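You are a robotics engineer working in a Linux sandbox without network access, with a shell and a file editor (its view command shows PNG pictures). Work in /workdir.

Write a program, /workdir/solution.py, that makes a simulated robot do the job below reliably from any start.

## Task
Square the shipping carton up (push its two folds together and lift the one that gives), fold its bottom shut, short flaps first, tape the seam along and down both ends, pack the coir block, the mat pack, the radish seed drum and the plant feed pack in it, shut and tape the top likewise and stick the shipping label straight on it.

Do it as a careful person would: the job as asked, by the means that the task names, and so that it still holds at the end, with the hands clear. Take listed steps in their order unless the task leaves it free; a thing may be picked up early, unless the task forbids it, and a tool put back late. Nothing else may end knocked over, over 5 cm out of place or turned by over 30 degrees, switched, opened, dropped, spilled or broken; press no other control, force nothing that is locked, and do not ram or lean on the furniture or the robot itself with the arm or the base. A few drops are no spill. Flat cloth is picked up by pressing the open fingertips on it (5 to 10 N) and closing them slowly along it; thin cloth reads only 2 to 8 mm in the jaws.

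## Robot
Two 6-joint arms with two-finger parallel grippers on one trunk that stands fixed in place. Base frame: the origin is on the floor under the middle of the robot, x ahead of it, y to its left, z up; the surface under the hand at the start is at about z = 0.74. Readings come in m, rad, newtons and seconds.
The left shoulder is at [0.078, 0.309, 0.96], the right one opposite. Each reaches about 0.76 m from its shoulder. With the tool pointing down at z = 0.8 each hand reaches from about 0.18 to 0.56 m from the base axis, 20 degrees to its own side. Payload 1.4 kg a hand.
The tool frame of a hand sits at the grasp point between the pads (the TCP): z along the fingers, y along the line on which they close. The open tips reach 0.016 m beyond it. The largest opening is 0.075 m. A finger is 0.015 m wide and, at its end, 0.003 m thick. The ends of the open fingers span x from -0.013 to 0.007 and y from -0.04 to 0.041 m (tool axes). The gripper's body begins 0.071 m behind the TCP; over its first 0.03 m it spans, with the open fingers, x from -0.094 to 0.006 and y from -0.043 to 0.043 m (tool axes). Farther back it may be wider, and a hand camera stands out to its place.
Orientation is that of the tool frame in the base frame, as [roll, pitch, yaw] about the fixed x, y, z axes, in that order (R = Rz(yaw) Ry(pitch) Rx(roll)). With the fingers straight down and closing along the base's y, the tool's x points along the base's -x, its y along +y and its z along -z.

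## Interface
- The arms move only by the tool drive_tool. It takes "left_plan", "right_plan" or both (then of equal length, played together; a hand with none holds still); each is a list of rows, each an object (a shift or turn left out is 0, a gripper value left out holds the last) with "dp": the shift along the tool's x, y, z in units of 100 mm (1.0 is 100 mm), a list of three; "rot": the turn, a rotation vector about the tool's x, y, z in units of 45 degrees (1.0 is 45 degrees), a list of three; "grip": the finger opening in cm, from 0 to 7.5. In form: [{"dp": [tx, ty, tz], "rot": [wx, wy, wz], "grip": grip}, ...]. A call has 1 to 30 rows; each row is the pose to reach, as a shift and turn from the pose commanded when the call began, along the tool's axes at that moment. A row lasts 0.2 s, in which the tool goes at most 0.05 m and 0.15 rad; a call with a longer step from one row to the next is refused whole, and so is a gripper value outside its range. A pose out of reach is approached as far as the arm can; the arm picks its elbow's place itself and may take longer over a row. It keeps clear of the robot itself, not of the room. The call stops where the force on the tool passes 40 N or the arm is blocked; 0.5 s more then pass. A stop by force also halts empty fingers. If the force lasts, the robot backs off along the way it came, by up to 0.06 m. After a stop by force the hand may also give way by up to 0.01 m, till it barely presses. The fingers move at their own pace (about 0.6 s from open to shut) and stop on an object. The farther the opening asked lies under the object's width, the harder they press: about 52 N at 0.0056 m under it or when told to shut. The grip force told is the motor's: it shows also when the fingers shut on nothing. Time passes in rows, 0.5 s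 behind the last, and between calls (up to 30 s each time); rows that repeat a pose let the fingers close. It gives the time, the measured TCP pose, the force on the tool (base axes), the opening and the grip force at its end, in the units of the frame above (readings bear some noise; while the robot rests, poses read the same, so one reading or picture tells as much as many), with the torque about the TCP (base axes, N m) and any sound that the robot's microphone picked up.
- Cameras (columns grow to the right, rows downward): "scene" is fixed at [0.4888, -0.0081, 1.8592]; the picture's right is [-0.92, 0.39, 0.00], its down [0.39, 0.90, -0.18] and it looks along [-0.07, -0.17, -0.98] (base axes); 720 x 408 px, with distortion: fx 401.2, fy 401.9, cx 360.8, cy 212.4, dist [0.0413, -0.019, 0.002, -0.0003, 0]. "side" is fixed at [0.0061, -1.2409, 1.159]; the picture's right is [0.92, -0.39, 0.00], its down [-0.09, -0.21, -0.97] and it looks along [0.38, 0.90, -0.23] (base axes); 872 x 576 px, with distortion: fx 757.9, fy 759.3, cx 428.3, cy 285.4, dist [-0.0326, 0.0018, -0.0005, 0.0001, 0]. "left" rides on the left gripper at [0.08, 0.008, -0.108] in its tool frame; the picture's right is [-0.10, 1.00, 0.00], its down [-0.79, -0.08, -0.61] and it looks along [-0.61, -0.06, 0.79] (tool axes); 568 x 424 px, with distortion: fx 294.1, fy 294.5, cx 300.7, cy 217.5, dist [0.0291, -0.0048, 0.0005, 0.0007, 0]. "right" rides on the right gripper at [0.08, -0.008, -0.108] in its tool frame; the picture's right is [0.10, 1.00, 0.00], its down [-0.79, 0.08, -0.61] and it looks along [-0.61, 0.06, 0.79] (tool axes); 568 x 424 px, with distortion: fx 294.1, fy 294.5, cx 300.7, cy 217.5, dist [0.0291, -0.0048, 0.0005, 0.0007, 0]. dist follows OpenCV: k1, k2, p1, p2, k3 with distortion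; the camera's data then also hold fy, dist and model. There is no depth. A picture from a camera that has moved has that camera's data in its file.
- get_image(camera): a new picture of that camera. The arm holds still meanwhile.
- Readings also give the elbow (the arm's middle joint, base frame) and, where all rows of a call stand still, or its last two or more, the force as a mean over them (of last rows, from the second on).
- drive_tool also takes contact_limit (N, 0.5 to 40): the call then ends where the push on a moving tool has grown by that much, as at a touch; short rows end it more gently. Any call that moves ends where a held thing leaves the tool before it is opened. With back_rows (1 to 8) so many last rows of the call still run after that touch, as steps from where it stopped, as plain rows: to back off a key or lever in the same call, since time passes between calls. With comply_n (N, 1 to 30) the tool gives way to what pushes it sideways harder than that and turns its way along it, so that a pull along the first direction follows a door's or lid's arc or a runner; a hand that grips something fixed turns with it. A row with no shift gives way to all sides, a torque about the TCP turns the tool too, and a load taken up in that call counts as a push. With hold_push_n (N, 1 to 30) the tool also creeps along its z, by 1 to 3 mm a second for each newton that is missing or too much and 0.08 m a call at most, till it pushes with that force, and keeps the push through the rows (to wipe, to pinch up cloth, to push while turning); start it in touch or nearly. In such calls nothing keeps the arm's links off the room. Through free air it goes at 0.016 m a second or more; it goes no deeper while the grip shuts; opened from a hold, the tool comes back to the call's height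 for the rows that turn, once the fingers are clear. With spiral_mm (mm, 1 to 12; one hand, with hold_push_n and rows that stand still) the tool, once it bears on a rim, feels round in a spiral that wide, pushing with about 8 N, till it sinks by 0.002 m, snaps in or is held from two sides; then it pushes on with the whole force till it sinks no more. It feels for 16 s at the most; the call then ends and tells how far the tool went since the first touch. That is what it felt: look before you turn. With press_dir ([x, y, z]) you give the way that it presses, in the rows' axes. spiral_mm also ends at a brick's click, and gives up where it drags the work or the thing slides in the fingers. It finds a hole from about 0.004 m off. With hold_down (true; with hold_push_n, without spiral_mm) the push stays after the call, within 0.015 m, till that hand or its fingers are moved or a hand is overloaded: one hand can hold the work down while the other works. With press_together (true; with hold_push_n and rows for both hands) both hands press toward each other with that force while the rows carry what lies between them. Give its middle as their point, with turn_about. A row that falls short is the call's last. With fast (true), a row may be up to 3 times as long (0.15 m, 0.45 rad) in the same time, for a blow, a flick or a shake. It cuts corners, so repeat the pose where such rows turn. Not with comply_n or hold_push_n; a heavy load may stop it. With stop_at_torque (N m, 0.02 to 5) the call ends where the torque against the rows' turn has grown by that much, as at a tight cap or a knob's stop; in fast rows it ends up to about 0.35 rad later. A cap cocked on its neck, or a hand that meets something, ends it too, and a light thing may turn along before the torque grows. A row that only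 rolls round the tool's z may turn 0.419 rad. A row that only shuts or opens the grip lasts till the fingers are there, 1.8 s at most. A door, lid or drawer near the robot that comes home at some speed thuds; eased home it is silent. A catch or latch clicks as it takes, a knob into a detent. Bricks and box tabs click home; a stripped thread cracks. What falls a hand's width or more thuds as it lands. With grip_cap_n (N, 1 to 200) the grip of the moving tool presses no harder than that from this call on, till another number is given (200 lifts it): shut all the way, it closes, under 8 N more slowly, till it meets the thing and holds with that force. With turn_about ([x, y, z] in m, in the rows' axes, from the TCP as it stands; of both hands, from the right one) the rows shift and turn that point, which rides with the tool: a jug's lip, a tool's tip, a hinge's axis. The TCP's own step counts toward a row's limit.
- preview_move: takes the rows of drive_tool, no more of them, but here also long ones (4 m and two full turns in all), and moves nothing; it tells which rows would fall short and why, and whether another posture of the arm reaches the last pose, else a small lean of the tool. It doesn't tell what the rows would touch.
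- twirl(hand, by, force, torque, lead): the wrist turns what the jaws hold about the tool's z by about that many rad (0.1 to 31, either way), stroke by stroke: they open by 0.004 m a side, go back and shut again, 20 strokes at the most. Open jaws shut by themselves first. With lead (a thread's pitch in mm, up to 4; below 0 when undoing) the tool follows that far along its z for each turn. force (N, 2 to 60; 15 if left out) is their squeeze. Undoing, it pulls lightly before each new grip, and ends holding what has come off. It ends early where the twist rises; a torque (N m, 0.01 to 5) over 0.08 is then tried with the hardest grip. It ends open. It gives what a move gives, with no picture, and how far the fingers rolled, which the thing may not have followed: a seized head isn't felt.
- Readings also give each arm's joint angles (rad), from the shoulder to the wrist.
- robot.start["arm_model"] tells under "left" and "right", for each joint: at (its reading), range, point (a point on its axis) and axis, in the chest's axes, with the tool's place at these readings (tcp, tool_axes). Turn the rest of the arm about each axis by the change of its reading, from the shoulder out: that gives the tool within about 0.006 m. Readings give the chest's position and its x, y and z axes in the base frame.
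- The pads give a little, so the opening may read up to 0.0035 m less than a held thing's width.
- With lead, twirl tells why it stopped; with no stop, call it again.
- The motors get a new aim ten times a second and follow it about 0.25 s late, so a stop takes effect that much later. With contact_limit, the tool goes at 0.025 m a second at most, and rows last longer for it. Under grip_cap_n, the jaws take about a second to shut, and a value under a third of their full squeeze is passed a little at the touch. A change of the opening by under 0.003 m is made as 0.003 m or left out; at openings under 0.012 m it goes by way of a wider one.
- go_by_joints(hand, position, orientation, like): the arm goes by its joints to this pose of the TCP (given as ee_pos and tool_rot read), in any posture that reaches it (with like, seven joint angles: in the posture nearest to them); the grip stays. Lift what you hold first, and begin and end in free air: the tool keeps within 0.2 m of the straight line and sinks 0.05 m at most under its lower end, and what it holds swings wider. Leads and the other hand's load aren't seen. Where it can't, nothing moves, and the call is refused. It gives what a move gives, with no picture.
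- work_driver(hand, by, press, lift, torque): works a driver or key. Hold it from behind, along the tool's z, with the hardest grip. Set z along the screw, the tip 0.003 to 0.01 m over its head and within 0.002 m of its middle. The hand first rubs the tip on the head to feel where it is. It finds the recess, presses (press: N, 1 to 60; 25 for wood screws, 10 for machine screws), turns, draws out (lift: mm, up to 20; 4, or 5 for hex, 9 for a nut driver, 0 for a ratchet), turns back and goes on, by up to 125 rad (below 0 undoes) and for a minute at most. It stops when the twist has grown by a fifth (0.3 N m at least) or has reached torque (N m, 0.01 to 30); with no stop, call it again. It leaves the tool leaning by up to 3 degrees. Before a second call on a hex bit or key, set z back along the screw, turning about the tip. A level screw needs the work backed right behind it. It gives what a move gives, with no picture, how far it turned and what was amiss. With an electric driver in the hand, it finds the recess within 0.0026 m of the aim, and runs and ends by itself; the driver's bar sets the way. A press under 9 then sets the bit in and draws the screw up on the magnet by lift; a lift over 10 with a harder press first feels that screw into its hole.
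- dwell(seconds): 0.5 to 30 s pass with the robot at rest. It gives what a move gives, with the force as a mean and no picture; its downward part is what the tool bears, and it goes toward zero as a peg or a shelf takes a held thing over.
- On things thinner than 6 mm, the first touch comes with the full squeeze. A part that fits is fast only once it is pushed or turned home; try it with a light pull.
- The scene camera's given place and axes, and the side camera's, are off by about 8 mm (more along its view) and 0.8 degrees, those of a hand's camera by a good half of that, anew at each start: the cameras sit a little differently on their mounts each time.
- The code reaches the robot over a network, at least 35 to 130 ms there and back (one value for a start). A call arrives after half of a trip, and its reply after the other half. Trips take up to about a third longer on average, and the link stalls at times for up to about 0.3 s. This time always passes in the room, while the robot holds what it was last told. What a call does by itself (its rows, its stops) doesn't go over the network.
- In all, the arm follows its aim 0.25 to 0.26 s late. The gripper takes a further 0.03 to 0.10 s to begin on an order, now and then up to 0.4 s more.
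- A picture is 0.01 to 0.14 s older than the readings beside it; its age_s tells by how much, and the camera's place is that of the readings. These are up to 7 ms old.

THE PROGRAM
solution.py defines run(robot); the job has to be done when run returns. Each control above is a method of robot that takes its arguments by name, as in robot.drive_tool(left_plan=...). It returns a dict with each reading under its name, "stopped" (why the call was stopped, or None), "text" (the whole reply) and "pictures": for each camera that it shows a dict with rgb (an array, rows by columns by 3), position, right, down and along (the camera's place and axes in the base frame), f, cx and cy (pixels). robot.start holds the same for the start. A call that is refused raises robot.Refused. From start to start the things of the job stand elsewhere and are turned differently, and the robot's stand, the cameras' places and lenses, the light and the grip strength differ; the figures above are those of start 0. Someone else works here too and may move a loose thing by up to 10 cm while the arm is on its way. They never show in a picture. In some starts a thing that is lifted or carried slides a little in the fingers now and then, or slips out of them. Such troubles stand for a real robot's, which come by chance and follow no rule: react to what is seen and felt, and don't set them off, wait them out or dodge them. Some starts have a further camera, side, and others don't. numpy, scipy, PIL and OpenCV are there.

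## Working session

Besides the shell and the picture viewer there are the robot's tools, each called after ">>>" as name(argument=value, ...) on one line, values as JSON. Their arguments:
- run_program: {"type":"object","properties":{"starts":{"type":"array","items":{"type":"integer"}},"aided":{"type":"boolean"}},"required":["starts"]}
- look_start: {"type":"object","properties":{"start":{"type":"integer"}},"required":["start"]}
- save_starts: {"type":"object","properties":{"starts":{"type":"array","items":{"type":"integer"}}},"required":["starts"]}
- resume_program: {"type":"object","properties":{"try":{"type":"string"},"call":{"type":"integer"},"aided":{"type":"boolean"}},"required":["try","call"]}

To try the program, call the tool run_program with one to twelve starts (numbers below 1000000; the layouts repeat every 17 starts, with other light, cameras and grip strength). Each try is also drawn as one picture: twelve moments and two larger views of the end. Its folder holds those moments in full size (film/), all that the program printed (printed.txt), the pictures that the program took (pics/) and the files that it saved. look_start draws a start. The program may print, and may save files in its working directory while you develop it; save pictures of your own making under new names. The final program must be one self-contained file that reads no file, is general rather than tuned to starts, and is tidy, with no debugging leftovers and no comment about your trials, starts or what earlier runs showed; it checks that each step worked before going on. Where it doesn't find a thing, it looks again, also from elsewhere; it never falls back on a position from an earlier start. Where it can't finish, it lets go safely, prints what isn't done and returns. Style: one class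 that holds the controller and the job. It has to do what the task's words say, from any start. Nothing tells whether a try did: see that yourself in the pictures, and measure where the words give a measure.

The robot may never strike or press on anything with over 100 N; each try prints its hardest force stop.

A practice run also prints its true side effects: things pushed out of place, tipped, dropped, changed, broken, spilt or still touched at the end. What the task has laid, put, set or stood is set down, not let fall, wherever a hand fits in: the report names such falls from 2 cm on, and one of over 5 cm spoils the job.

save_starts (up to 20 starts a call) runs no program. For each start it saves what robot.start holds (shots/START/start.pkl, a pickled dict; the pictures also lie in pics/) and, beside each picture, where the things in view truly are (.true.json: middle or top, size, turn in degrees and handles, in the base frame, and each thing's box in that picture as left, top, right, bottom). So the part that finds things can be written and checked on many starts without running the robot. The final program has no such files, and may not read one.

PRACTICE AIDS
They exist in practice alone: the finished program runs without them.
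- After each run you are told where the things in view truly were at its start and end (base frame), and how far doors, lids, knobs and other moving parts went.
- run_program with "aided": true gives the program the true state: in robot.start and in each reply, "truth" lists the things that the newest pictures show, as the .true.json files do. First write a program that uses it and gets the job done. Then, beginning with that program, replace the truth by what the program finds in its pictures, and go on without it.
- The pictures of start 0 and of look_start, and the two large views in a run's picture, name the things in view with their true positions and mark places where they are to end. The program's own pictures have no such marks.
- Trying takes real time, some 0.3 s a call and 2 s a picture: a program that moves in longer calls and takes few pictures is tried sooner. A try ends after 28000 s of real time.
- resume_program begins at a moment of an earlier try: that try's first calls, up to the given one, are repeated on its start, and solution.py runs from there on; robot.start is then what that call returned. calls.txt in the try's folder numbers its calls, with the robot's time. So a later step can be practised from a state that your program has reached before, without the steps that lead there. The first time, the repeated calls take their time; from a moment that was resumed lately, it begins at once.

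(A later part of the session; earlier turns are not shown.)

```bash
cd /workdir && cat /tmp/all.txt; ls; wc -l src/*.py; ps aux | grep python | head
```

```text
L
__pycache__
a.py
all21
b.py
base.py
c.py
col.py
ctl.py
det.py
dev.py
dry.py
drycls.py
ed.py
feas.py
j1.py
j2.py
j3.py
j4.py
j5.py
last
lib.py
mk
mont.py
off.py
old
pics
rs
runs
scenes.pk
shots
show
solution.py
src
st.py
st_gun.py
st_t1.py
start0
stop.py
tl
v
viz.py
   218 src/00_geometry.py
    85 src/10_shapes.py
   117 src/20_vision.py
   118 src/25_looks.py
   341 src/30_control.py
   123 src/40_look.py
   171 src/50_find.py
   237 src/60_carton.py
   122 src/70_tape.py
   139 src/75_goods.py
    66 src/78_label.py
   147 src/80_job.py
  1884 total
agent    10595  0.0  0.0   4320  2664 ?        S    02:22   0:00 grep python
```

```bash
cd /workdir && cat src/00_geometry.py src/10_shapes.py
```

```text
"""Squares, tapes, packs and labels a shipping carton with two soft arms.

Lengths are in metres, forces in newtons, joint angles in radians and all other angles in degrees.
"""
from collections import Counter, namedtuple
from contextlib import suppress
from copy import copy, deepcopy
from itertools import product
from types import SimpleNamespace as Record

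import cv2
import numpy as np
from scipy.ndimage import gaussian_filter1d, minimum_filter1d
from scipy.sparse.csgraph import dijkstra
from scipy.spatial.transform import Rotation

# ---------------------------------------------------------------- geometry

DEG = np.pi / 180
X, Y, Z = EYE = np.eye(3)
ZERO = np.zeros(3)
DOWN = np.diag([-1.0, 1.0, -1.0])
Box = namedtuple("Box", "centre half axes")
Way = namedtuple("Way", "p R grip push", defaults=(None, ZERO))


class Trouble(Exception):
    """A step cannot be done or did not work."""


def vec(*values):
    return np.array(values, float)


def norm(v):
    return np.linalg.norm(v, axis=-1)


def unit(v):
    return np.asarray(v, float) / np.maximum(norm(v), 1e-12)[..., None]


def sin(angle):
    return np.sin(np.asarray(angle) * DEG)


def cos(angle):
    return np.cos(np.asarray(angle) * DEG)


def wrap(angle, period=360):
    return (angle + period / 2) % period - period / 2


def heading(v):
    return np.arctan2(v[..., 1], v[..., 0]) / DEG


def rot(axis, angle):
    """Rotation matrices about a unit axis, one for each angle."""
    c, s = cos(angle)[..., None, None], sin(angle)[..., None, None]
    x, y, z = axis
    return c * EYE + s * np.array([[0, -z, y], [z, 0, -x], [-y, x, 0]]) + (1 - c) * np.outer(axis, axis)


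def spin(rotvec):
    return cv2.Rodrigues(np.asarray(rotvec, float))[0]


def unspin(R):
    return Rotation.from_matrix(R).as_rotvec()


def apply(R, v):
    return (R @ np.asarray(v, float)[..., None])[..., 0]


def grid(*axes):
    """All combinations of the given values, as one flat array for each axis."""
    return [a.ravel() for a in np.meshgrid(*axes, indexing="ij")]


def placed(boxes, origin, R):
    return [Box(origin + R @ b.centre, b.half, R @ b.axes) for b in boxes]


def box_distance(points, box):
    d = np.abs((points - box.centre) @ box.axes) - box.half
    return norm(np.maximum(d, 0)) + np.minimum(d.max(-1), 0)


def ball_gap(a, b):
    """Least gap between two sets of balls, each given as rows of x, y, z, radius."""
    square = (a[..., :, None, :3] ** 2).sum(-1) + (b[..., None, :, :3] ** 2).sum(-1)
    square = square - 2 * a[..., :3] @ np.swapaxes(b[..., :3], -1, -2)
    return (np.sqrt(np.maximum(square, 0)) - a[..., :, None, 3] - b[..., None, :, 3]).min((-1, -2))


# ---------------------------------------------------------------- the arms

SIDE = {"left": 1, "right": -1}
OTHER = {"left": "right", "right": "left"}
Q_LOW = vec(-2.583, -1.535, 0.035, -1.535, 0.035, -2.059)
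Q_HIGH = vec(3.019, 2.059, 3.054, 1.535, 3.106, 2.059)
STIFFNESS = vec(80, 80, 80, 10, 10, 10)
FRICTION_LAG = vec(0.48, 1.48, 1.05, 1.3, 1.0, 0.87) * DEG
UPPER_ARM, FOREARM, WRIST, HAND = 0.264, vec(-0.06, 0, 0.245), 0.074, vec(0.044, 0, 0.166)
TIP, TIP_RADIUS = vec(-0.002, 0, 0.011), 0.005
ROBOT_BODY = [Box(vec(0.045, 0, 0.848), vec(0.12, 0.42, 0.02), EYE),
              Box(vec(-0.02, 0, 1.1), vec(0.05, 0.05, 0.6), EYE),
              Box(vec(0.065, 0.3, 0.93), vec(0.05, 0.05, 0.065), EYE),
              Box(vec(0.065, -0.3, 0.93), vec(0.05, 0.05, 0.065), EYE)]


def leaning(way, tilt, roll):
    """Tool axes with the fingers tilted from straight down toward a heading; roll is the heading of the gripper's back."""
    return rot(Z, way) @ rot(Y, -np.asarray(tilt)) @ rot(Z, roll - way) @ DOWN


def by_tip(point, R, grip=None, push=ZERO):
    return Way(point - R @ TIP, R, grip, push)


def arm_foot(hand):
    return vec(0.06, 0.3 * SIDE[hand], 0.96)


def links(q, hand):
    """Origin and axes of upper arm, forearm, wrist and tool."""
    a, side = np.moveaxis(np.asarray(q), -1, 0) / DEG, SIDE[hand]
    turret = rot(Z, -side * a[0])
    upper = turret @ rot(Y, a[1])
    fore = upper @ rot(Y, a[2])
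    wrist = fore @ rot(Y, a[3])
    tool = wrist @ rot(X, side * (90 - a[4])) @ rot(Z, -side * a[5])
    shoulder = arm_foot(hand) + 0.02 * turret[..., 0]
    elbow = shoulder + UPPER_ARM * upper[..., 2]
    knuckle = elbow + fore @ FOREARM
    return [(shoulder, upper), (elbow, fore), (knuckle, wrist), (knuckle + WRIST * wrist[..., 2] + tool @ HAND, tool)]


def forward(q, hand):
    return links(q, hand)[-1]


def inverse(p, R, hand):
    """Joint angles for tool poses, and the room left to the nearest limit (below 0: out of reach)."""
    side = SIDE[hand]
    w = p - R @ HAND - arm_foot(hand)
    azimuth = np.arctan2(w[..., 1], w[..., 0])
    local = rot(Z, -azimuth / DEG) @ R
    sway = np.arcsin(np.clip(-local[..., 1, 2], -1, 1))
    pitch = (np.arctan2(local[..., 0, 2], local[..., 2, 2]) + 0.5) % (2 * np.pi) - 0.5
    rest = rot(X, -sway / DEG) @ rot(Y, -pitch / DEG) @ local
    out = np.hypot(w[..., 0], w[..., 1]) - 0.02 - WRIST * np.sin(pitch)
    up = w[..., 2] - WRIST * np.cos(pitch)
    span, fore = np.hypot(out, up), norm(FOREARM)
    bend = np.arccos(np.clip((span ** 2 - UPPER_ARM ** 2 - fore ** 2) / (2 * UPPER_ARM * fore), -1, 1))
    shoulder = np.arctan2(out, up) - np.arctan2(fore * np.sin(bend), UPPER_ARM + fore * np.cos(bend))
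    elbow = bend + np.arctan2(-FOREARM[0], FOREARM[2])
    q = np.stack([-side * azimuth, shoulder, elbow, pitch - shoulder - elbow, np.pi / 2 - side * sway,
                  -side * np.arctan2(rest[..., 1, 0], rest[..., 0, 0])], -1)
    return q, np.minimum(np.minimum(q - Q_LOW, Q_HIGH - q).min(-1), 10 * (UPPER_ARM + fore - span))


def joint_torques(q, hand, point, force):
    """What the joints must give for a force at a point that is given in the tool's axes."""
    (shoulder, upper), (elbow, _), (knuckle, wrist), (p, tool) = links(q, hand)
    side, across, hub = SIDE[hand], upper[:, 1], knuckle + WRIST * wrist[:, 2]
    axes = np.array([-side * Z, across, across, across, -side * wrist[:, 0], -side * tool[:, 2]])
    pivots = np.array([arm_foot(hand), shoulder, elbow, knuckle, hub, hub])
    return np.cross(axes, p + tool @ point - pivots) @ force


def reading_shift(q, hand, error):
    """The part of the readings' error that is a plain shift; it fades as the arm stretches."""
    out = error[6] * np.cos(q[..., 0]) - SIDE[hand] * error[7] * np.sin(q[..., 0])
    kept = np.clip(0.028 * (q[..., 2] - 0.38 - 7 * out + error[12]) / (np.abs(out) + 1e-6), 0, 1)
    return error[6:9] * (1 - (1 - kept[..., None]) * (X + Y))


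def true_forward(q, hand, error):
    """Tool pose of an arm whose readings are off by error: joint zeros (6), shift (3), turn (3) and its fading."""
    p, R = forward(q + error[:6], hand)
    tilt, foot = spin(error[9:12]), arm_foot(hand)
    return foot + reading_shift(q, hand, error) + (p - foot) @ tilt.T, tilt @ R


def true_inverse(p, R, hand, error):
    tilt, foot, shift = spin(error[9:12]), arm_foot(hand), error[6:9]
    for _ in range(6):
        q, room = inverse(foot + (p - foot - shift) @ tilt, tilt.T @ R, hand)
        q, before = q - error[:6], shift
        shift = reading_shift(q, hand, error)
        if np.abs(shift - before).max() < 2e-4:
            break
    return q, np.minimum(room, np.minimum(q - Q_LOW, Q_HIGH - q).min(-1))


def link_balls(hand, grip):
    """Balls that fill the four links, each in its own axes; the fingers come last."""
    line, gap = np.linspace, grip / 2
    tool = [line((-0.044, 0, -0.172, 0.032), (-0.044, 0, -0.112, 0.032), 3),
            line((0.01, 0, -0.128, 0.007), (0.06, 0, -0.128, 0.007), 3), [(0.09, 0.008 * SIDE[hand], -0.124, 0.016)]]
    tool += [line((-0.08, y, -0.085, 0.016), (-0.008, y, -0.085, 0.016), 4) for y in (-0.028, 0.028)]
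    for s in (-1, 1):
        tool += [line((-0.005, s * (gap + 0.011), -0.06, 0.013), (-0.08, s * (gap + 0.011), -0.06, 0.013), 3),
                 line((-0.002, s * (gap + 0.007), -0.035, 0.009), (-0.053, s * (gap + 0.007), -0.037, 0.009), 3)]
    for s in (-1, 1):
        tool += [[(0.001, s * (gap + 0.004), -0.012, 0.006), (-0.029, s * (gap + 0.004), -0.012, 0.006),
                  (-0.002, s * (gap + 0.002), 0.011, 0.005)]]
    return [line((0, 0, 0.09, 0.042), (0, 0, 0.264, 0.046), 5),
            line((-0.06, 0, 0.02, 0.036), (-0.06, 0, 0.2, 0.032), 6),
            vec((0, -0.012, 0, 0.036), (0, 0.012, 0, 0.036), (-0.045, 0, 0.035, 0.026), (-0.068, 0, WRIST, 0.036)),
            np.vstack(tool)]


FINGER_BALLS = 6


# ---------------------------------------------------------------- the things

LENGTH, WIDTH, HEIGHT, CARD, FLAP = 0.21, 0.15, 0.101, 0.0035, 0.0765
WALLS = ("front", "right", "back", "left")
LONG, SHORT = WALLS[::2], WALLS[1::2]
GOODS = {"coir block": vec(0.085, 0.052, 0.032), "mat pack": vec(0.095, 0.05, 0.028),
         "radish seed drum": vec(0.05, 0.05, 0.044), "plant feed pack": vec(0.04, 0.04, 0.042)}
SLOTS = {"mat pack": (-0.066, -0.012), "coir block": (0.066, -0.015), "radish seed drum": (0, 0.028), "plant feed pack": (0, -0.034)}
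ROLL, ROLLER, ROLLER_RADIUS = vec(0.125, 0.026, 0), vec(0.234, -0.034, 0), 0.012
GUN_BALLS = np.vstack([np.linspace((-0.05, 0, 0, 0.018), (0.06, 0, 0, 0.018), 4), (0.19, -0.01, 0, 0.029), (0.222, -0.028, 0, 0.028),
                       [(*ROLL + 0.03 * rot(Z, angle)[:, 0], 0.029) for angle in range(0, 360, 45)]])
WORKING_GRASP = Way(0.035 * X, leaning(0, 10, 180))
TABLE, LABEL, FEEDER = vec(0.7, 1.2), vec(0.114, 0.076), vec(0.118, 0.12, 0.075)


def carton_plates(carton):
    """Walls and flaps in the carton's axes: x along the seam, y from bottom to top, z from front to back.

    Each plate has its x along the crease, its y toward the top and its z outward.
    """
    lean = WIDTH * vec(cos(carton.angle), 0, sin(carton.angle))
    corners = np.array([ZERO, LENGTH * X, LENGTH * X + lean, lean]) - (LENGTH * X + lean) / 2
    plates = {}
    for k, wall in enumerate(WALLS):
        a, b = corners[k], corners[(k + 1) % 4]
        axes = np.column_stack([unit(a - b), Y, np.cross(unit(a - b), Y)])
        middle, half = (a + b) / 2 + CARD / 2 * axes[:, 2], vec(norm(a - b) / 2, HEIGHT / 2 - 0.004 * (k % 2), CARD / 2)
        plates[wall] = Box(middle, half, axes)
        for end in (-1, 1):
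            folded = axes @ rot(X, -end * carton.flaps.get((wall, end), 0))
            plates[wall, end] = Box(middle + end * (half[1] * Y + FLAP / 2 * folded[:, 1]),
                                    vec(half[0] - 0.003, FLAP / 2, CARD / 2), folded)
    return plates


def tape_track(at):
    """The roller's way up the far wall, along the seam and down the near wall, measured from the lid's middle.

    Gives the roller's axis, the way ahead, the way into the card and the lean of the gun's handle.
    """
    end, radius = 0.0985, 0.022
    bend = radius * np.pi / 2
    R = rot(Y, np.interp(at, (-end - bend, -end, end, end + bend), (90, 0, 0, -90)))
    point = radius * R[:, 2] - np.clip(at, -end, end) * X - (0.008 + max(abs(at) - end - bend, 0)) * Z
    return point, -R[:, 0], -R[:, 2], np.interp(at, (-0.02, end + 0.02), (-5, 45))


def solid(thing):
    """Boxes that fill a thing. A carton has its origin in its middle, the gun in its handle, the rest on the table."""
    if thing.kind == "carton":
        boxes = carton_plates(thing).values()
        if thing.angle < 5:
            boxes = [Box(ZERO, vec((LENGTH + WIDTH) / 2, HEIGHT / 2 + FLAP, 0.006), EYE)]
    elif thing.kind == "gun":
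        boxes = [Box(ZERO, vec(0.061, 0.011, 0.017), EYE), Box(ROLL, vec(0.05, 0.05, 0.029), EYE),
                 Box(vec(0.2, -0.02, 0), vec(0.048, 0.018, 0.029), rot(Z, -25))]
    elif thing.kind == "leaflet":
        boxes = [Box(vec(0.095, 0, 0.132), vec(0.163, 0.21, 0.004), rot(Y, -55)),
                 Box(vec(0.12, 0, 0.04), vec(0.075, 0.21, 0.04), EYE)]
    elif thing.kind == "feeder":
        boxes = [Box(0.0375 * Z, vec(0.06, 0.06, 0.0375), EYE), Box(vec(-0.07, 0, 0.075), vec(0.014, 0.038, 0.001), EYE)]
    else:
        boxes = [Box(GOODS[thing.kind][2] / 2 * Z, GOODS[thing.kind] / 2, EYE)]
    return placed(boxes, thing.p, thing.R)


def changed(thing, **changes):
    return Record(**{**vars(thing), **changes})


def cheapest(plan, choices, enough=0):
    """The cheapest of the plans that can be made for the choices, or the first one that is cheap enough."""
    plans, fault = [], Trouble("there is no room")
    for choice in choices:
        try:
            plans.append(plan(choice))
        except Trouble as trouble:
            fault = trouble
        if plans and plans[-1].cost < enough:
            break
    if not plans:
        raise fault
    return min(plans, key=lambda made: made.cost)
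```

```bash
cd /workdir && cat src/30_control.py
```

```text
# ---------------------------------------------------------------- the robot and its job

class Packer:
    """The controller of both arms, and the job."""

    def __init__(self, robot):
        self.robot = robot
        self.reading = robot.start
        self.rehearsal = None
        self.arms = {}
        for hand in SIDE:
            self.arms[hand] = Record(
                q=self.joints(hand), command=self.read_pose(hand), in_step=True, lag=FRICTION_LAG.copy(),
                slack=np.zeros(6), bias=np.zeros(6), error=np.zeros(13), grip=robot.start[hand + "_finger_gap"],
                push=ZERO, contact=TIP, load=None, weight=0.0, weight_at=ZERO, held=np.zeros((0, 4)))
        self.table, self.table_z = None, 0.74
        self.things, self.zones = {}, {}
        self.mounts = {camera: np.zeros(6) for camera in ("left", "right", "scene")}
        self.lenses = {}
        self.first_view = [self.view(camera, robot.start["pictures"][camera]) for camera in self.mounts][-1]
        self.work = self.gun_home = self.missed = None
        self.taped, self.labelled, self.tries = set(), False, Counter()

    # ------------------------------------------------------------ readings

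    def read_pose(self, hand):
        R = Rotation.from_euler("xyz", self.reading[hand + "_tool_rot"]).as_matrix()
        return np.array(self.reading[hand + "_ee_pos"], float), R

    def joints(self, hand):
        return self.arms[hand].q if self.rehearsal else inverse(*self.read_pose(hand), hand)[0]

    def pose(self, hand):
        """Where the tool is."""
        return Way(*true_forward(self.joints(hand), hand, self.arms[hand].error))

    def aim(self, hand):
        """Where the tool was last told to be."""
        arm = self.arms[hand]
        return Way(*true_forward(arm.q, hand, arm.error), arm.grip, arm.push)

    def gap(self, hand):
        return self.arms[hand].grip if self.rehearsal else self.reading[hand + "_finger_gap"]

    # ------------------------------------------------------------ motion

    def spring_offset(self, hand, q, push):
        """How far the soft joints must be driven past q to bear the load and give the push."""
        arm = self.arms[hand]
        torque = joint_torques(q, hand, arm.weight_at, arm.weight * Z) if arm.weight else 0
        return (torque + (joint_torques(q, hand, arm.contact, push) if np.any(push) else 0)) / STIFFNESS

    def move(self, speed=0.12, joints=False, hold=0, **ways):
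        """Moves one or both hands through their ways, in straight lines or by the joints."""
        ways = {hand: way if isinstance(way, list) else [way] for hand, way in ways.items()}
        legs = max(map(len, ways.values()))
        for hand, given in ways.items():
            ways[hand] = [self.aim(hand)]
            for way in given + given[-1:] * (legs - len(given)):
                ways[hand].append(way if way.grip is not None else way._replace(grip=ways[hand][-1].grip))

        def state(hand, at):
            leg, error = min(int(at), legs - 1), self.arms[hand].error
            (a, b), part = ways[hand][leg:leg + 2], at - leg
            if joints:
                q, room = true_inverse(b.p, b.R, hand, error)
                first = true_inverse(a.p, a.R, hand, error)[0] if leg else self.arms[hand].q
                q = first + part * (q - first)
            else:
                q, room = true_inverse(a.p + part * (b.p - a.p), a.R @ spin(part * unspin(a.R.T @ b.R)), hand, error)
            if room < -0.03:
                raise Trouble(f"the {hand} hand cannot reach that far")
            return q, a.grip + part * (b.grip - a.grip), a.push + part * (b.push - a.push)

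        if self.rehearsal:
            return self.imagine({hand: [state(hand, leg + 1) for leg in range(legs)] for hand in ways})
        marks, spans = np.linspace(0, legs, 4 * legs + 1), 0.01
        for hand in ways:
            q = np.array([q + self.spring_offset(hand, q, push) / 2 for q, _, push in (state(hand, m) for m in marks)])
            p, R = forward(q, hand)
            turns = np.maximum(norm(unspin(np.swapaxes(R[:-1], 1, 2) @ R[1:])), np.abs(np.diff(q, axis=0)).max(1) / 1.5)
            spans = np.maximum(spans, np.maximum(norm(np.diff(p, axis=0)) / speed, turns / min(0.62, 0.2 + 3 * speed)))
        times = np.r_[0, np.cumsum(spans)]
        pace = np.r_[0.6, np.ones(max(0, int(np.ceil(times[-1] / 0.2 - 1.6)))), 0.7, 0.3, np.zeros(hold)]
        steps = np.interp(np.cumsum(pace) / pace.sum() * times[-1], times, marks)
        self.play({hand: [state(hand, at) for at in steps] for hand in ways})

    def play(self, states, **options):
        """Drives through rows of (joint angles, grip, push), leading each joint by its friction."""
        if self.rehearsal:
            return self.imagine(states)
        paths = {hand: [] for hand in states}
        for row in zip(*states.values()):
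            ends, cuts = {}, 1
            for hand, (q, grip, push) in zip(states, row):
                arm = self.arms[hand]
                arm.slack = np.clip(arm.slack + np.clip((q - arm.q) / (0.15 * DEG), -1.2, 1.2), -1, 1)
                arm.bias = arm.bias * np.exp(-np.abs(q - arm.q).max() / 0.3)
                lead = q + arm.slack * arm.lag + arm.bias + self.spring_offset(hand, q, push)
                p, R = forward(np.clip(lead, Q_LOW + vec(0, 0, 0.3, 0, 0, 0) + 0.01, Q_HIGH - 0.01), hand)
                p0, R0 = (paths[hand] or [arm.command])[-1][:2]
                turn = unspin(R0.T @ R)
                ends[hand] = p0, R0, p - p0, turn, None if grip == arm.grip and not options else grip
                cuts = max(cuts, int(max(norm(p - p0) / 0.049, norm(turn) / 0.146)) + 1)
                arm.q, arm.grip, arm.push = q, grip, push
            for hand, (p, R, shift, turn, grip) in ends.items():
                paths[hand] += [(p + shift * k / cuts, R @ spin(turn * k / cuts), grip) for k in range(1, cuts + 1)]
        count = max(map(len, paths.values()))
        for chunk in np.array_split(np.arange(count), -(-count // 30)):
            self.send({hand: [path[k] for k in chunk] for hand, path in paths.items()}, options)

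    def send(self, paths, options):
        plans = {}
        for hand, path in paths.items():
            p0, R0 = self.arms[hand].command
            plans[hand + "_plan"] = [
                {"dp": (R0.T @ (p - p0) * 10).tolist(), "rot": (unspin(R0.T @ R) / (45 * DEG)).tolist(),
                 **({} if grip is None else {"grip": float(np.clip(100 * grip, 0, 7.5))})} for p, R, grip in path]
        self.reading = self.robot.drive_tool(**plans, **options)
        fault = self.reading["stopped"] or next((key for key in self.reading if "out of reach" in key), None)
        for hand, path in paths.items():
            arm = self.arms[hand]
            arm.command = path[-1][:2]
            if fault:
                arm.command, arm.q, arm.in_step = self.read_pose(hand), self.joints(hand), "measured one" in fault
                arm.slack, arm.bias, arm.push = np.zeros(6), np.zeros(6), ZERO
        if fault:
            raise Trouble(f"a move was cut short: {fault}")

    def resync(self, hand):
        """After a stop, makes the robot's commanded pose a known one again. Needs free air."""
        arm = self.arms[hand]
        p, R = forward(arm.q, hand)
        try:
            self.reading = self.robot.go_by_joints(hand=hand, position=p.tolist(), like=np.insert(arm.q, 2, 0).tolist(),
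                                                   orientation=Rotation.from_matrix(R).as_euler("xyz").tolist())
        except self.robot.Refused:
            return
        arm.command, arm.in_step = (p, R), not self.reading["stopped"]

    def settle(self, *hands):
        """Takes out what the joints of free hands still lag behind."""
        for hand in hands:
            arm = self.arms[hand]
            miss = arm.q - self.joints(hand)
            way = np.sign(miss) * (np.abs(miss) > 0.12 * DEG)
            arm.bias = arm.bias + miss * (way * arm.slack > 0.9)
            arm.slack = np.where(way != 0, way, arm.slack)
        self.play({hand: [(self.arms[hand].q, self.arms[hand].grip, self.arms[hand].push)] * 2 for hand in hands})

    def shift(self, hand, by, speed=0.12, push=ZERO, grip=None):
        aim = self.aim(hand)
        self.move(speed, **{hand: Way(aim.p + by, aim.R, grip, push)})

    def set_grip(self, hand, opening, force=200):
        """Opens or shuts the fingers; whether they then hold something is for the caller to check."""
        arm = self.arms[hand]
        with suppress(Trouble):
            self.play({hand: [(arm.q, opening, arm.push)]}, grip_cap_n=force)

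    def wait(self, seconds):
        if not self.rehearsal:
            self.reading = self.robot.dwell(seconds=seconds)

    # ------------------------------------------------------------ planning

    def rehearse(self, steps, choice, cost=0.0):
        """Goes through steps in thought, on a table without the goods. Tells how awkward they are and what they sweep."""
        twin = copy(self)
        twin.arms, twin.things = deepcopy(self.arms), {name: thing for name, thing in self.things.items() if name not in GOODS}
        twin.rehearsal = run = Record(room=1, gap=1, apart=1, balls=[], boxes=[], carton=None, choice=choice)
        steps(twin, choice)
        balls = np.vstack(run.balls)
        lack = np.maximum(1 - vec(run.room / 0.15, run.gap / 0.015, run.apart / 0.015), 0)
        return changed(run, cost=cost + 5 * lack @ lack, balls=balls[balls[:, 2] - balls[:, 3] < self.table_z + 0.08])

    def imagine(self, states):
        run = self.rehearsal
        for hand, rows in states.items():
            arm = self.arms[hand]
            q = np.array([row[0] for row in rows])
            arm.q, arm.grip, arm.push = rows[-1]
            balls = self.balls(hand, q)
            run.room = min(run.room, true_inverse(*true_forward(q, hand, arm.error), hand, arm.error)[1].min())
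            run.gap = min(run.gap, self.clearance(hand, balls, ignore=("table", "carton", "gun", "arm")).min())
            run.balls.append(balls.reshape(-1, 4))
        run.apart = min(run.apart, ball_gap(self.balls("left"), self.balls("right")))
        self.imagine_carton()

    def imagine_carton(self):
        run, carton = self.rehearsal, self.things["carton"]
        if carton is run.carton:
            return
        run.carton, boxes = carton, solid(carton)
        points = np.vstack([lattice(box, 5) for box in boxes])
        run.gap = min(run.gap, self.inside_table(carton.p) - 0.09,
                      *[box_distance(points, box).min() for box in ROBOT_BODY + solid(self.things["feeder"]) + solid(self.things["leaflet"])])
        run.boxes += boxes

    def note(self, name, *stages):
        """Keeps track of the poses that a thing goes through."""
        for stage in stages:
            self.things[name] = stage
            if self.rehearsal:
                self.imagine_carton()

    def zone_gap(self, points):
        """How far points are from what the steps to come will sweep."""
        gap = np.ones(points.shape[:-1])
        for zone in self.zones.values():
            for box in zone.boxes:
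                gap = np.minimum(gap, box_distance(points, box))
            for ball in zone.balls:
                gap = np.minimum(gap, norm(points - ball[:3]) - ball[3])
        return gap

    def free_room(self, points, ignore):
        boxes = [box for name, thing in self.things.items() if name not in ignore for box in solid(thing)]
        return np.min([self.zone_gap(points), self.inside_table(points), *[box_distance(points, box) for box in boxes]], 0)

    def inside_table(self, points):
        return (TABLE / 2 - np.abs((points - self.table.p) @ self.table.R)[..., :2]).min(-1)

    def balls(self, hand, q=None, grip=None):
        """Balls that fill an arm and what it holds; those of the fingers and of the held thing come last."""
        arm = self.arms[hand]
        local = link_balls(hand, self.gap(hand) if grip is None else grip)
        local[-1] = np.vstack([local[-1], arm.held])
        parts = []
        q = inverse(*true_forward(arm.q if q is None else q, hand, arm.error), hand)[0]
        for (origin, R), part in zip(links(q, hand), local):
            centres = origin[..., None, :] + part[:, :3] @ np.swapaxes(R, -1, -2)
            parts.append(np.concatenate([centres, np.broadcast_to(part[:, 3:], centres[..., :1].shape)], -1))
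        return np.concatenate(parts, -2)

    def clearance(self, hand, balls, touch=(), ignore=(), extra=()):
        """Gap to the surroundings. The fingers and what they hold may meet the things named in touch."""
        centres, radii = balls[..., :3], balls[..., 3]
        blunt = balls.shape[-2] - FINGER_BALLS - len(self.arms[hand].held)
        gaps = [(box_distance(centres[..., 5:, :], box) - radii[..., 5:]).min(-1) - 0.005 for box in ROBOT_BODY]
        if "table" not in ignore:
            gaps.append((centres[..., 2] - radii - self.table_z)[..., :blunt if "table" in touch else None].min(-1) + 0.005)
        solids = [(box, name in touch) for name, thing in self.things.items() if name not in ignore
                  for box in solid(thing)] + [(box, True) for box in extra]
        for box, touched in solids:
            some = slice(5, blunt if touched else None)
            gaps.append((box_distance(centres[..., some, :], box) - radii[..., some]).min(-1))
        if "arm" not in ignore:
            gaps.append(ball_gap(balls, self.balls(OTHER[hand])) - 0.01)
        return np.min(gaps, 0)

    def rate(self, hand, p, R, grip=0.0, cost=0.0, touch=(), ignore=(), extra=None, ample=0.03, spare=0.3):
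        """Costs of candidate runs of tool poses (candidates by steps); extra holds further boxes for each step."""
        p, R = np.broadcast_to(p, R.shape[:-1]), R
        q, room = true_inverse(p, R, hand, self.arms[hand].error)
        room = room.min(1) - (np.abs(np.diff(q, axis=1)).max((1, 2), initial=0) > 1.5)
        cost = cost + 4 * np.maximum(1 - room / spare, 0) ** 2
        keep = np.flatnonzero(room > 0.03)
        if not len(keep):
            raise Trouble(f"no pose of the {hand} hand reaches there")
        keep = keep[np.argsort(cost[keep])[:600]]
        balls = self.balls(hand, q[keep], grip)
        if extra is None:
            gap = self.clearance(hand, balls, touch, ignore).min(1)
        else:
            gap = np.min([self.clearance(hand, balls[:, k], touch, ignore, more) for k, more in enumerate(extra)], 0)
        cost = cost[keep] + 6 * np.maximum(1 - gap / ample, 0) ** 2
        return [Record(index=keep[k], cost=cost[k], gap=gap[k], room=room[keep[k]], balls=balls[k],
                       ways=[Way(*pose) for pose in zip(p[keep[k]], R[keep[k]])]) for k in np.argsort(cost)[:60]]

    def easer(self, hand, ways, pitches, skews=(0,), tilts=(0,)):
        """A function that turns poses about the fingertips, as little as the arm needs to get through the given ones."""
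        skew, tilt, pitch = grid(skews, tilts, pitches)
        before, after = rot(Z, skew), rot(X, tilt) @ rot(Y, pitch)
        R = before[:, None] @ np.array([way.R for way in ways]) @ after[:, None]
        k = self.rate(hand, np.array([way.p + way.R @ TIP for way in ways]) - R @ TIP, R, ways[0].grip,
                      (skew ** 2 + tilt ** 2 + pitch ** 2 / 2) / 20 ** 2, ignore=("table", "carton", "arm"), ample=0.02, spare=0.2)[0].index
        return lambda way: by_tip(way.p + way.R @ TIP, before[k] @ way.R @ after[k], way.grip, way.push)

    def route(self, hand, goal, grip):
        """Joint angles on a clear way to the goal."""
        start, random = self.arms[hand].q, np.random.default_rng(0)
        ends = self.clearance(hand, self.balls(hand, np.array([start, goal]), grip))

        def clear(q, want):
            need = np.minimum(*(gap - 0.004 + want * norm(q - end) for gap, end in zip(ends, (start, goal))))
            return self.clearance(hand, self.balls(hand, q, grip)) > np.minimum(need, want)

        def passable(a, b, want):
            return clear(np.linspace(a, b, 4 + int(np.abs(b - a).max() / 0.07)), want).all()

        for want in (0.03, 0.02, 0.008):
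            if passable(start, goal, want):
                return [goal]
            vias = start + random.uniform(-0.4, 1.4, (500, 1)).clip(0, 1) * (goal - start)
            vias = vias + random.uniform(0.08, 0.6, (500, 1)) * random.normal(vec(0, -0.9, 0, 0, 0, 0), 0.8, (500, 6))
            vias = np.clip(vias, Q_LOW + vec(0.1, 0.1, 0.5, 0.1, 0.1, 0.1), Q_HIGH - 0.1)
            p, R = forward(vias, hand)
            vias = vias[(p[:, 0] > 0.05) & (np.abs(p[:, 1]) < 0.75) & (p[:, 2] < 1.35) & (norm(inverse(p, R, hand)[0] - vias) < 0.01)]
            nodes = np.vstack([start, goal, vias[clear(vias, want)][:150]])
            lengths, checked = norm((nodes[:, None] - nodes) * vec(1, 1, 1, 0.7, 0.7, 0.7)) + 0.2, set()
            for _ in range(400):
                before, path = dijkstra(lengths, indices=1, return_predecessors=True)[1], [0]
                while path[-1] > 1 or len(path) == 1:
                    path.append(before[path[-1]])
                if path[-1] < 0:
                    break
                for a, b in sorted(set(zip(path, path[1:])) - checked, key=min):
                    if not passable(nodes[a], nodes[b], want):
                        lengths[a, b] = lengths[b, a] = np.inf
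                        break
                    checked.add((a, b))
                else:
                    return list(nodes[path[1:]])
        raise Trouble(f"no clear way for the {hand} hand")

    def travel(self, **goals):
        """Brings one hand, or one after the other, through free air to a pose."""
        for hand, goal in goals.items():
            arm = self.arms[hand]
            q, room = true_inverse(goal.p, goal.R, hand, arm.error)
            if room < 0:
                raise Trouble(f"the {hand} hand cannot reach that far")
            if not arm.in_step:
                self.resync(hand)
            route = [q] if self.rehearsal else self.route(hand, q, max(self.gap(hand), goal.grip or 0))
            ways = [Way(*true_forward(via, hand, arm.error)) for via in route[:-1]] + [goal]
            self.move(0.21, joints=True, **{hand: ways})

    def make_way(self, hand, balls):
        if ball_gap(self.balls(hand), balls).min() < 0.08:
            self.stow(hand, outward=20)

    def stow(self, *hands, outward=75):
        """Folds arms away to their sides."""
        for hand in hands:
            q = vec(-outward * DEG, -0.35, 2.0, 0.9, np.pi / 2, 0)
            if np.abs(q - self.arms[hand].q).max() > 0.05:
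                self.travel(**{hand: Way(*true_forward(q, hand, self.arms[hand].error))})
```

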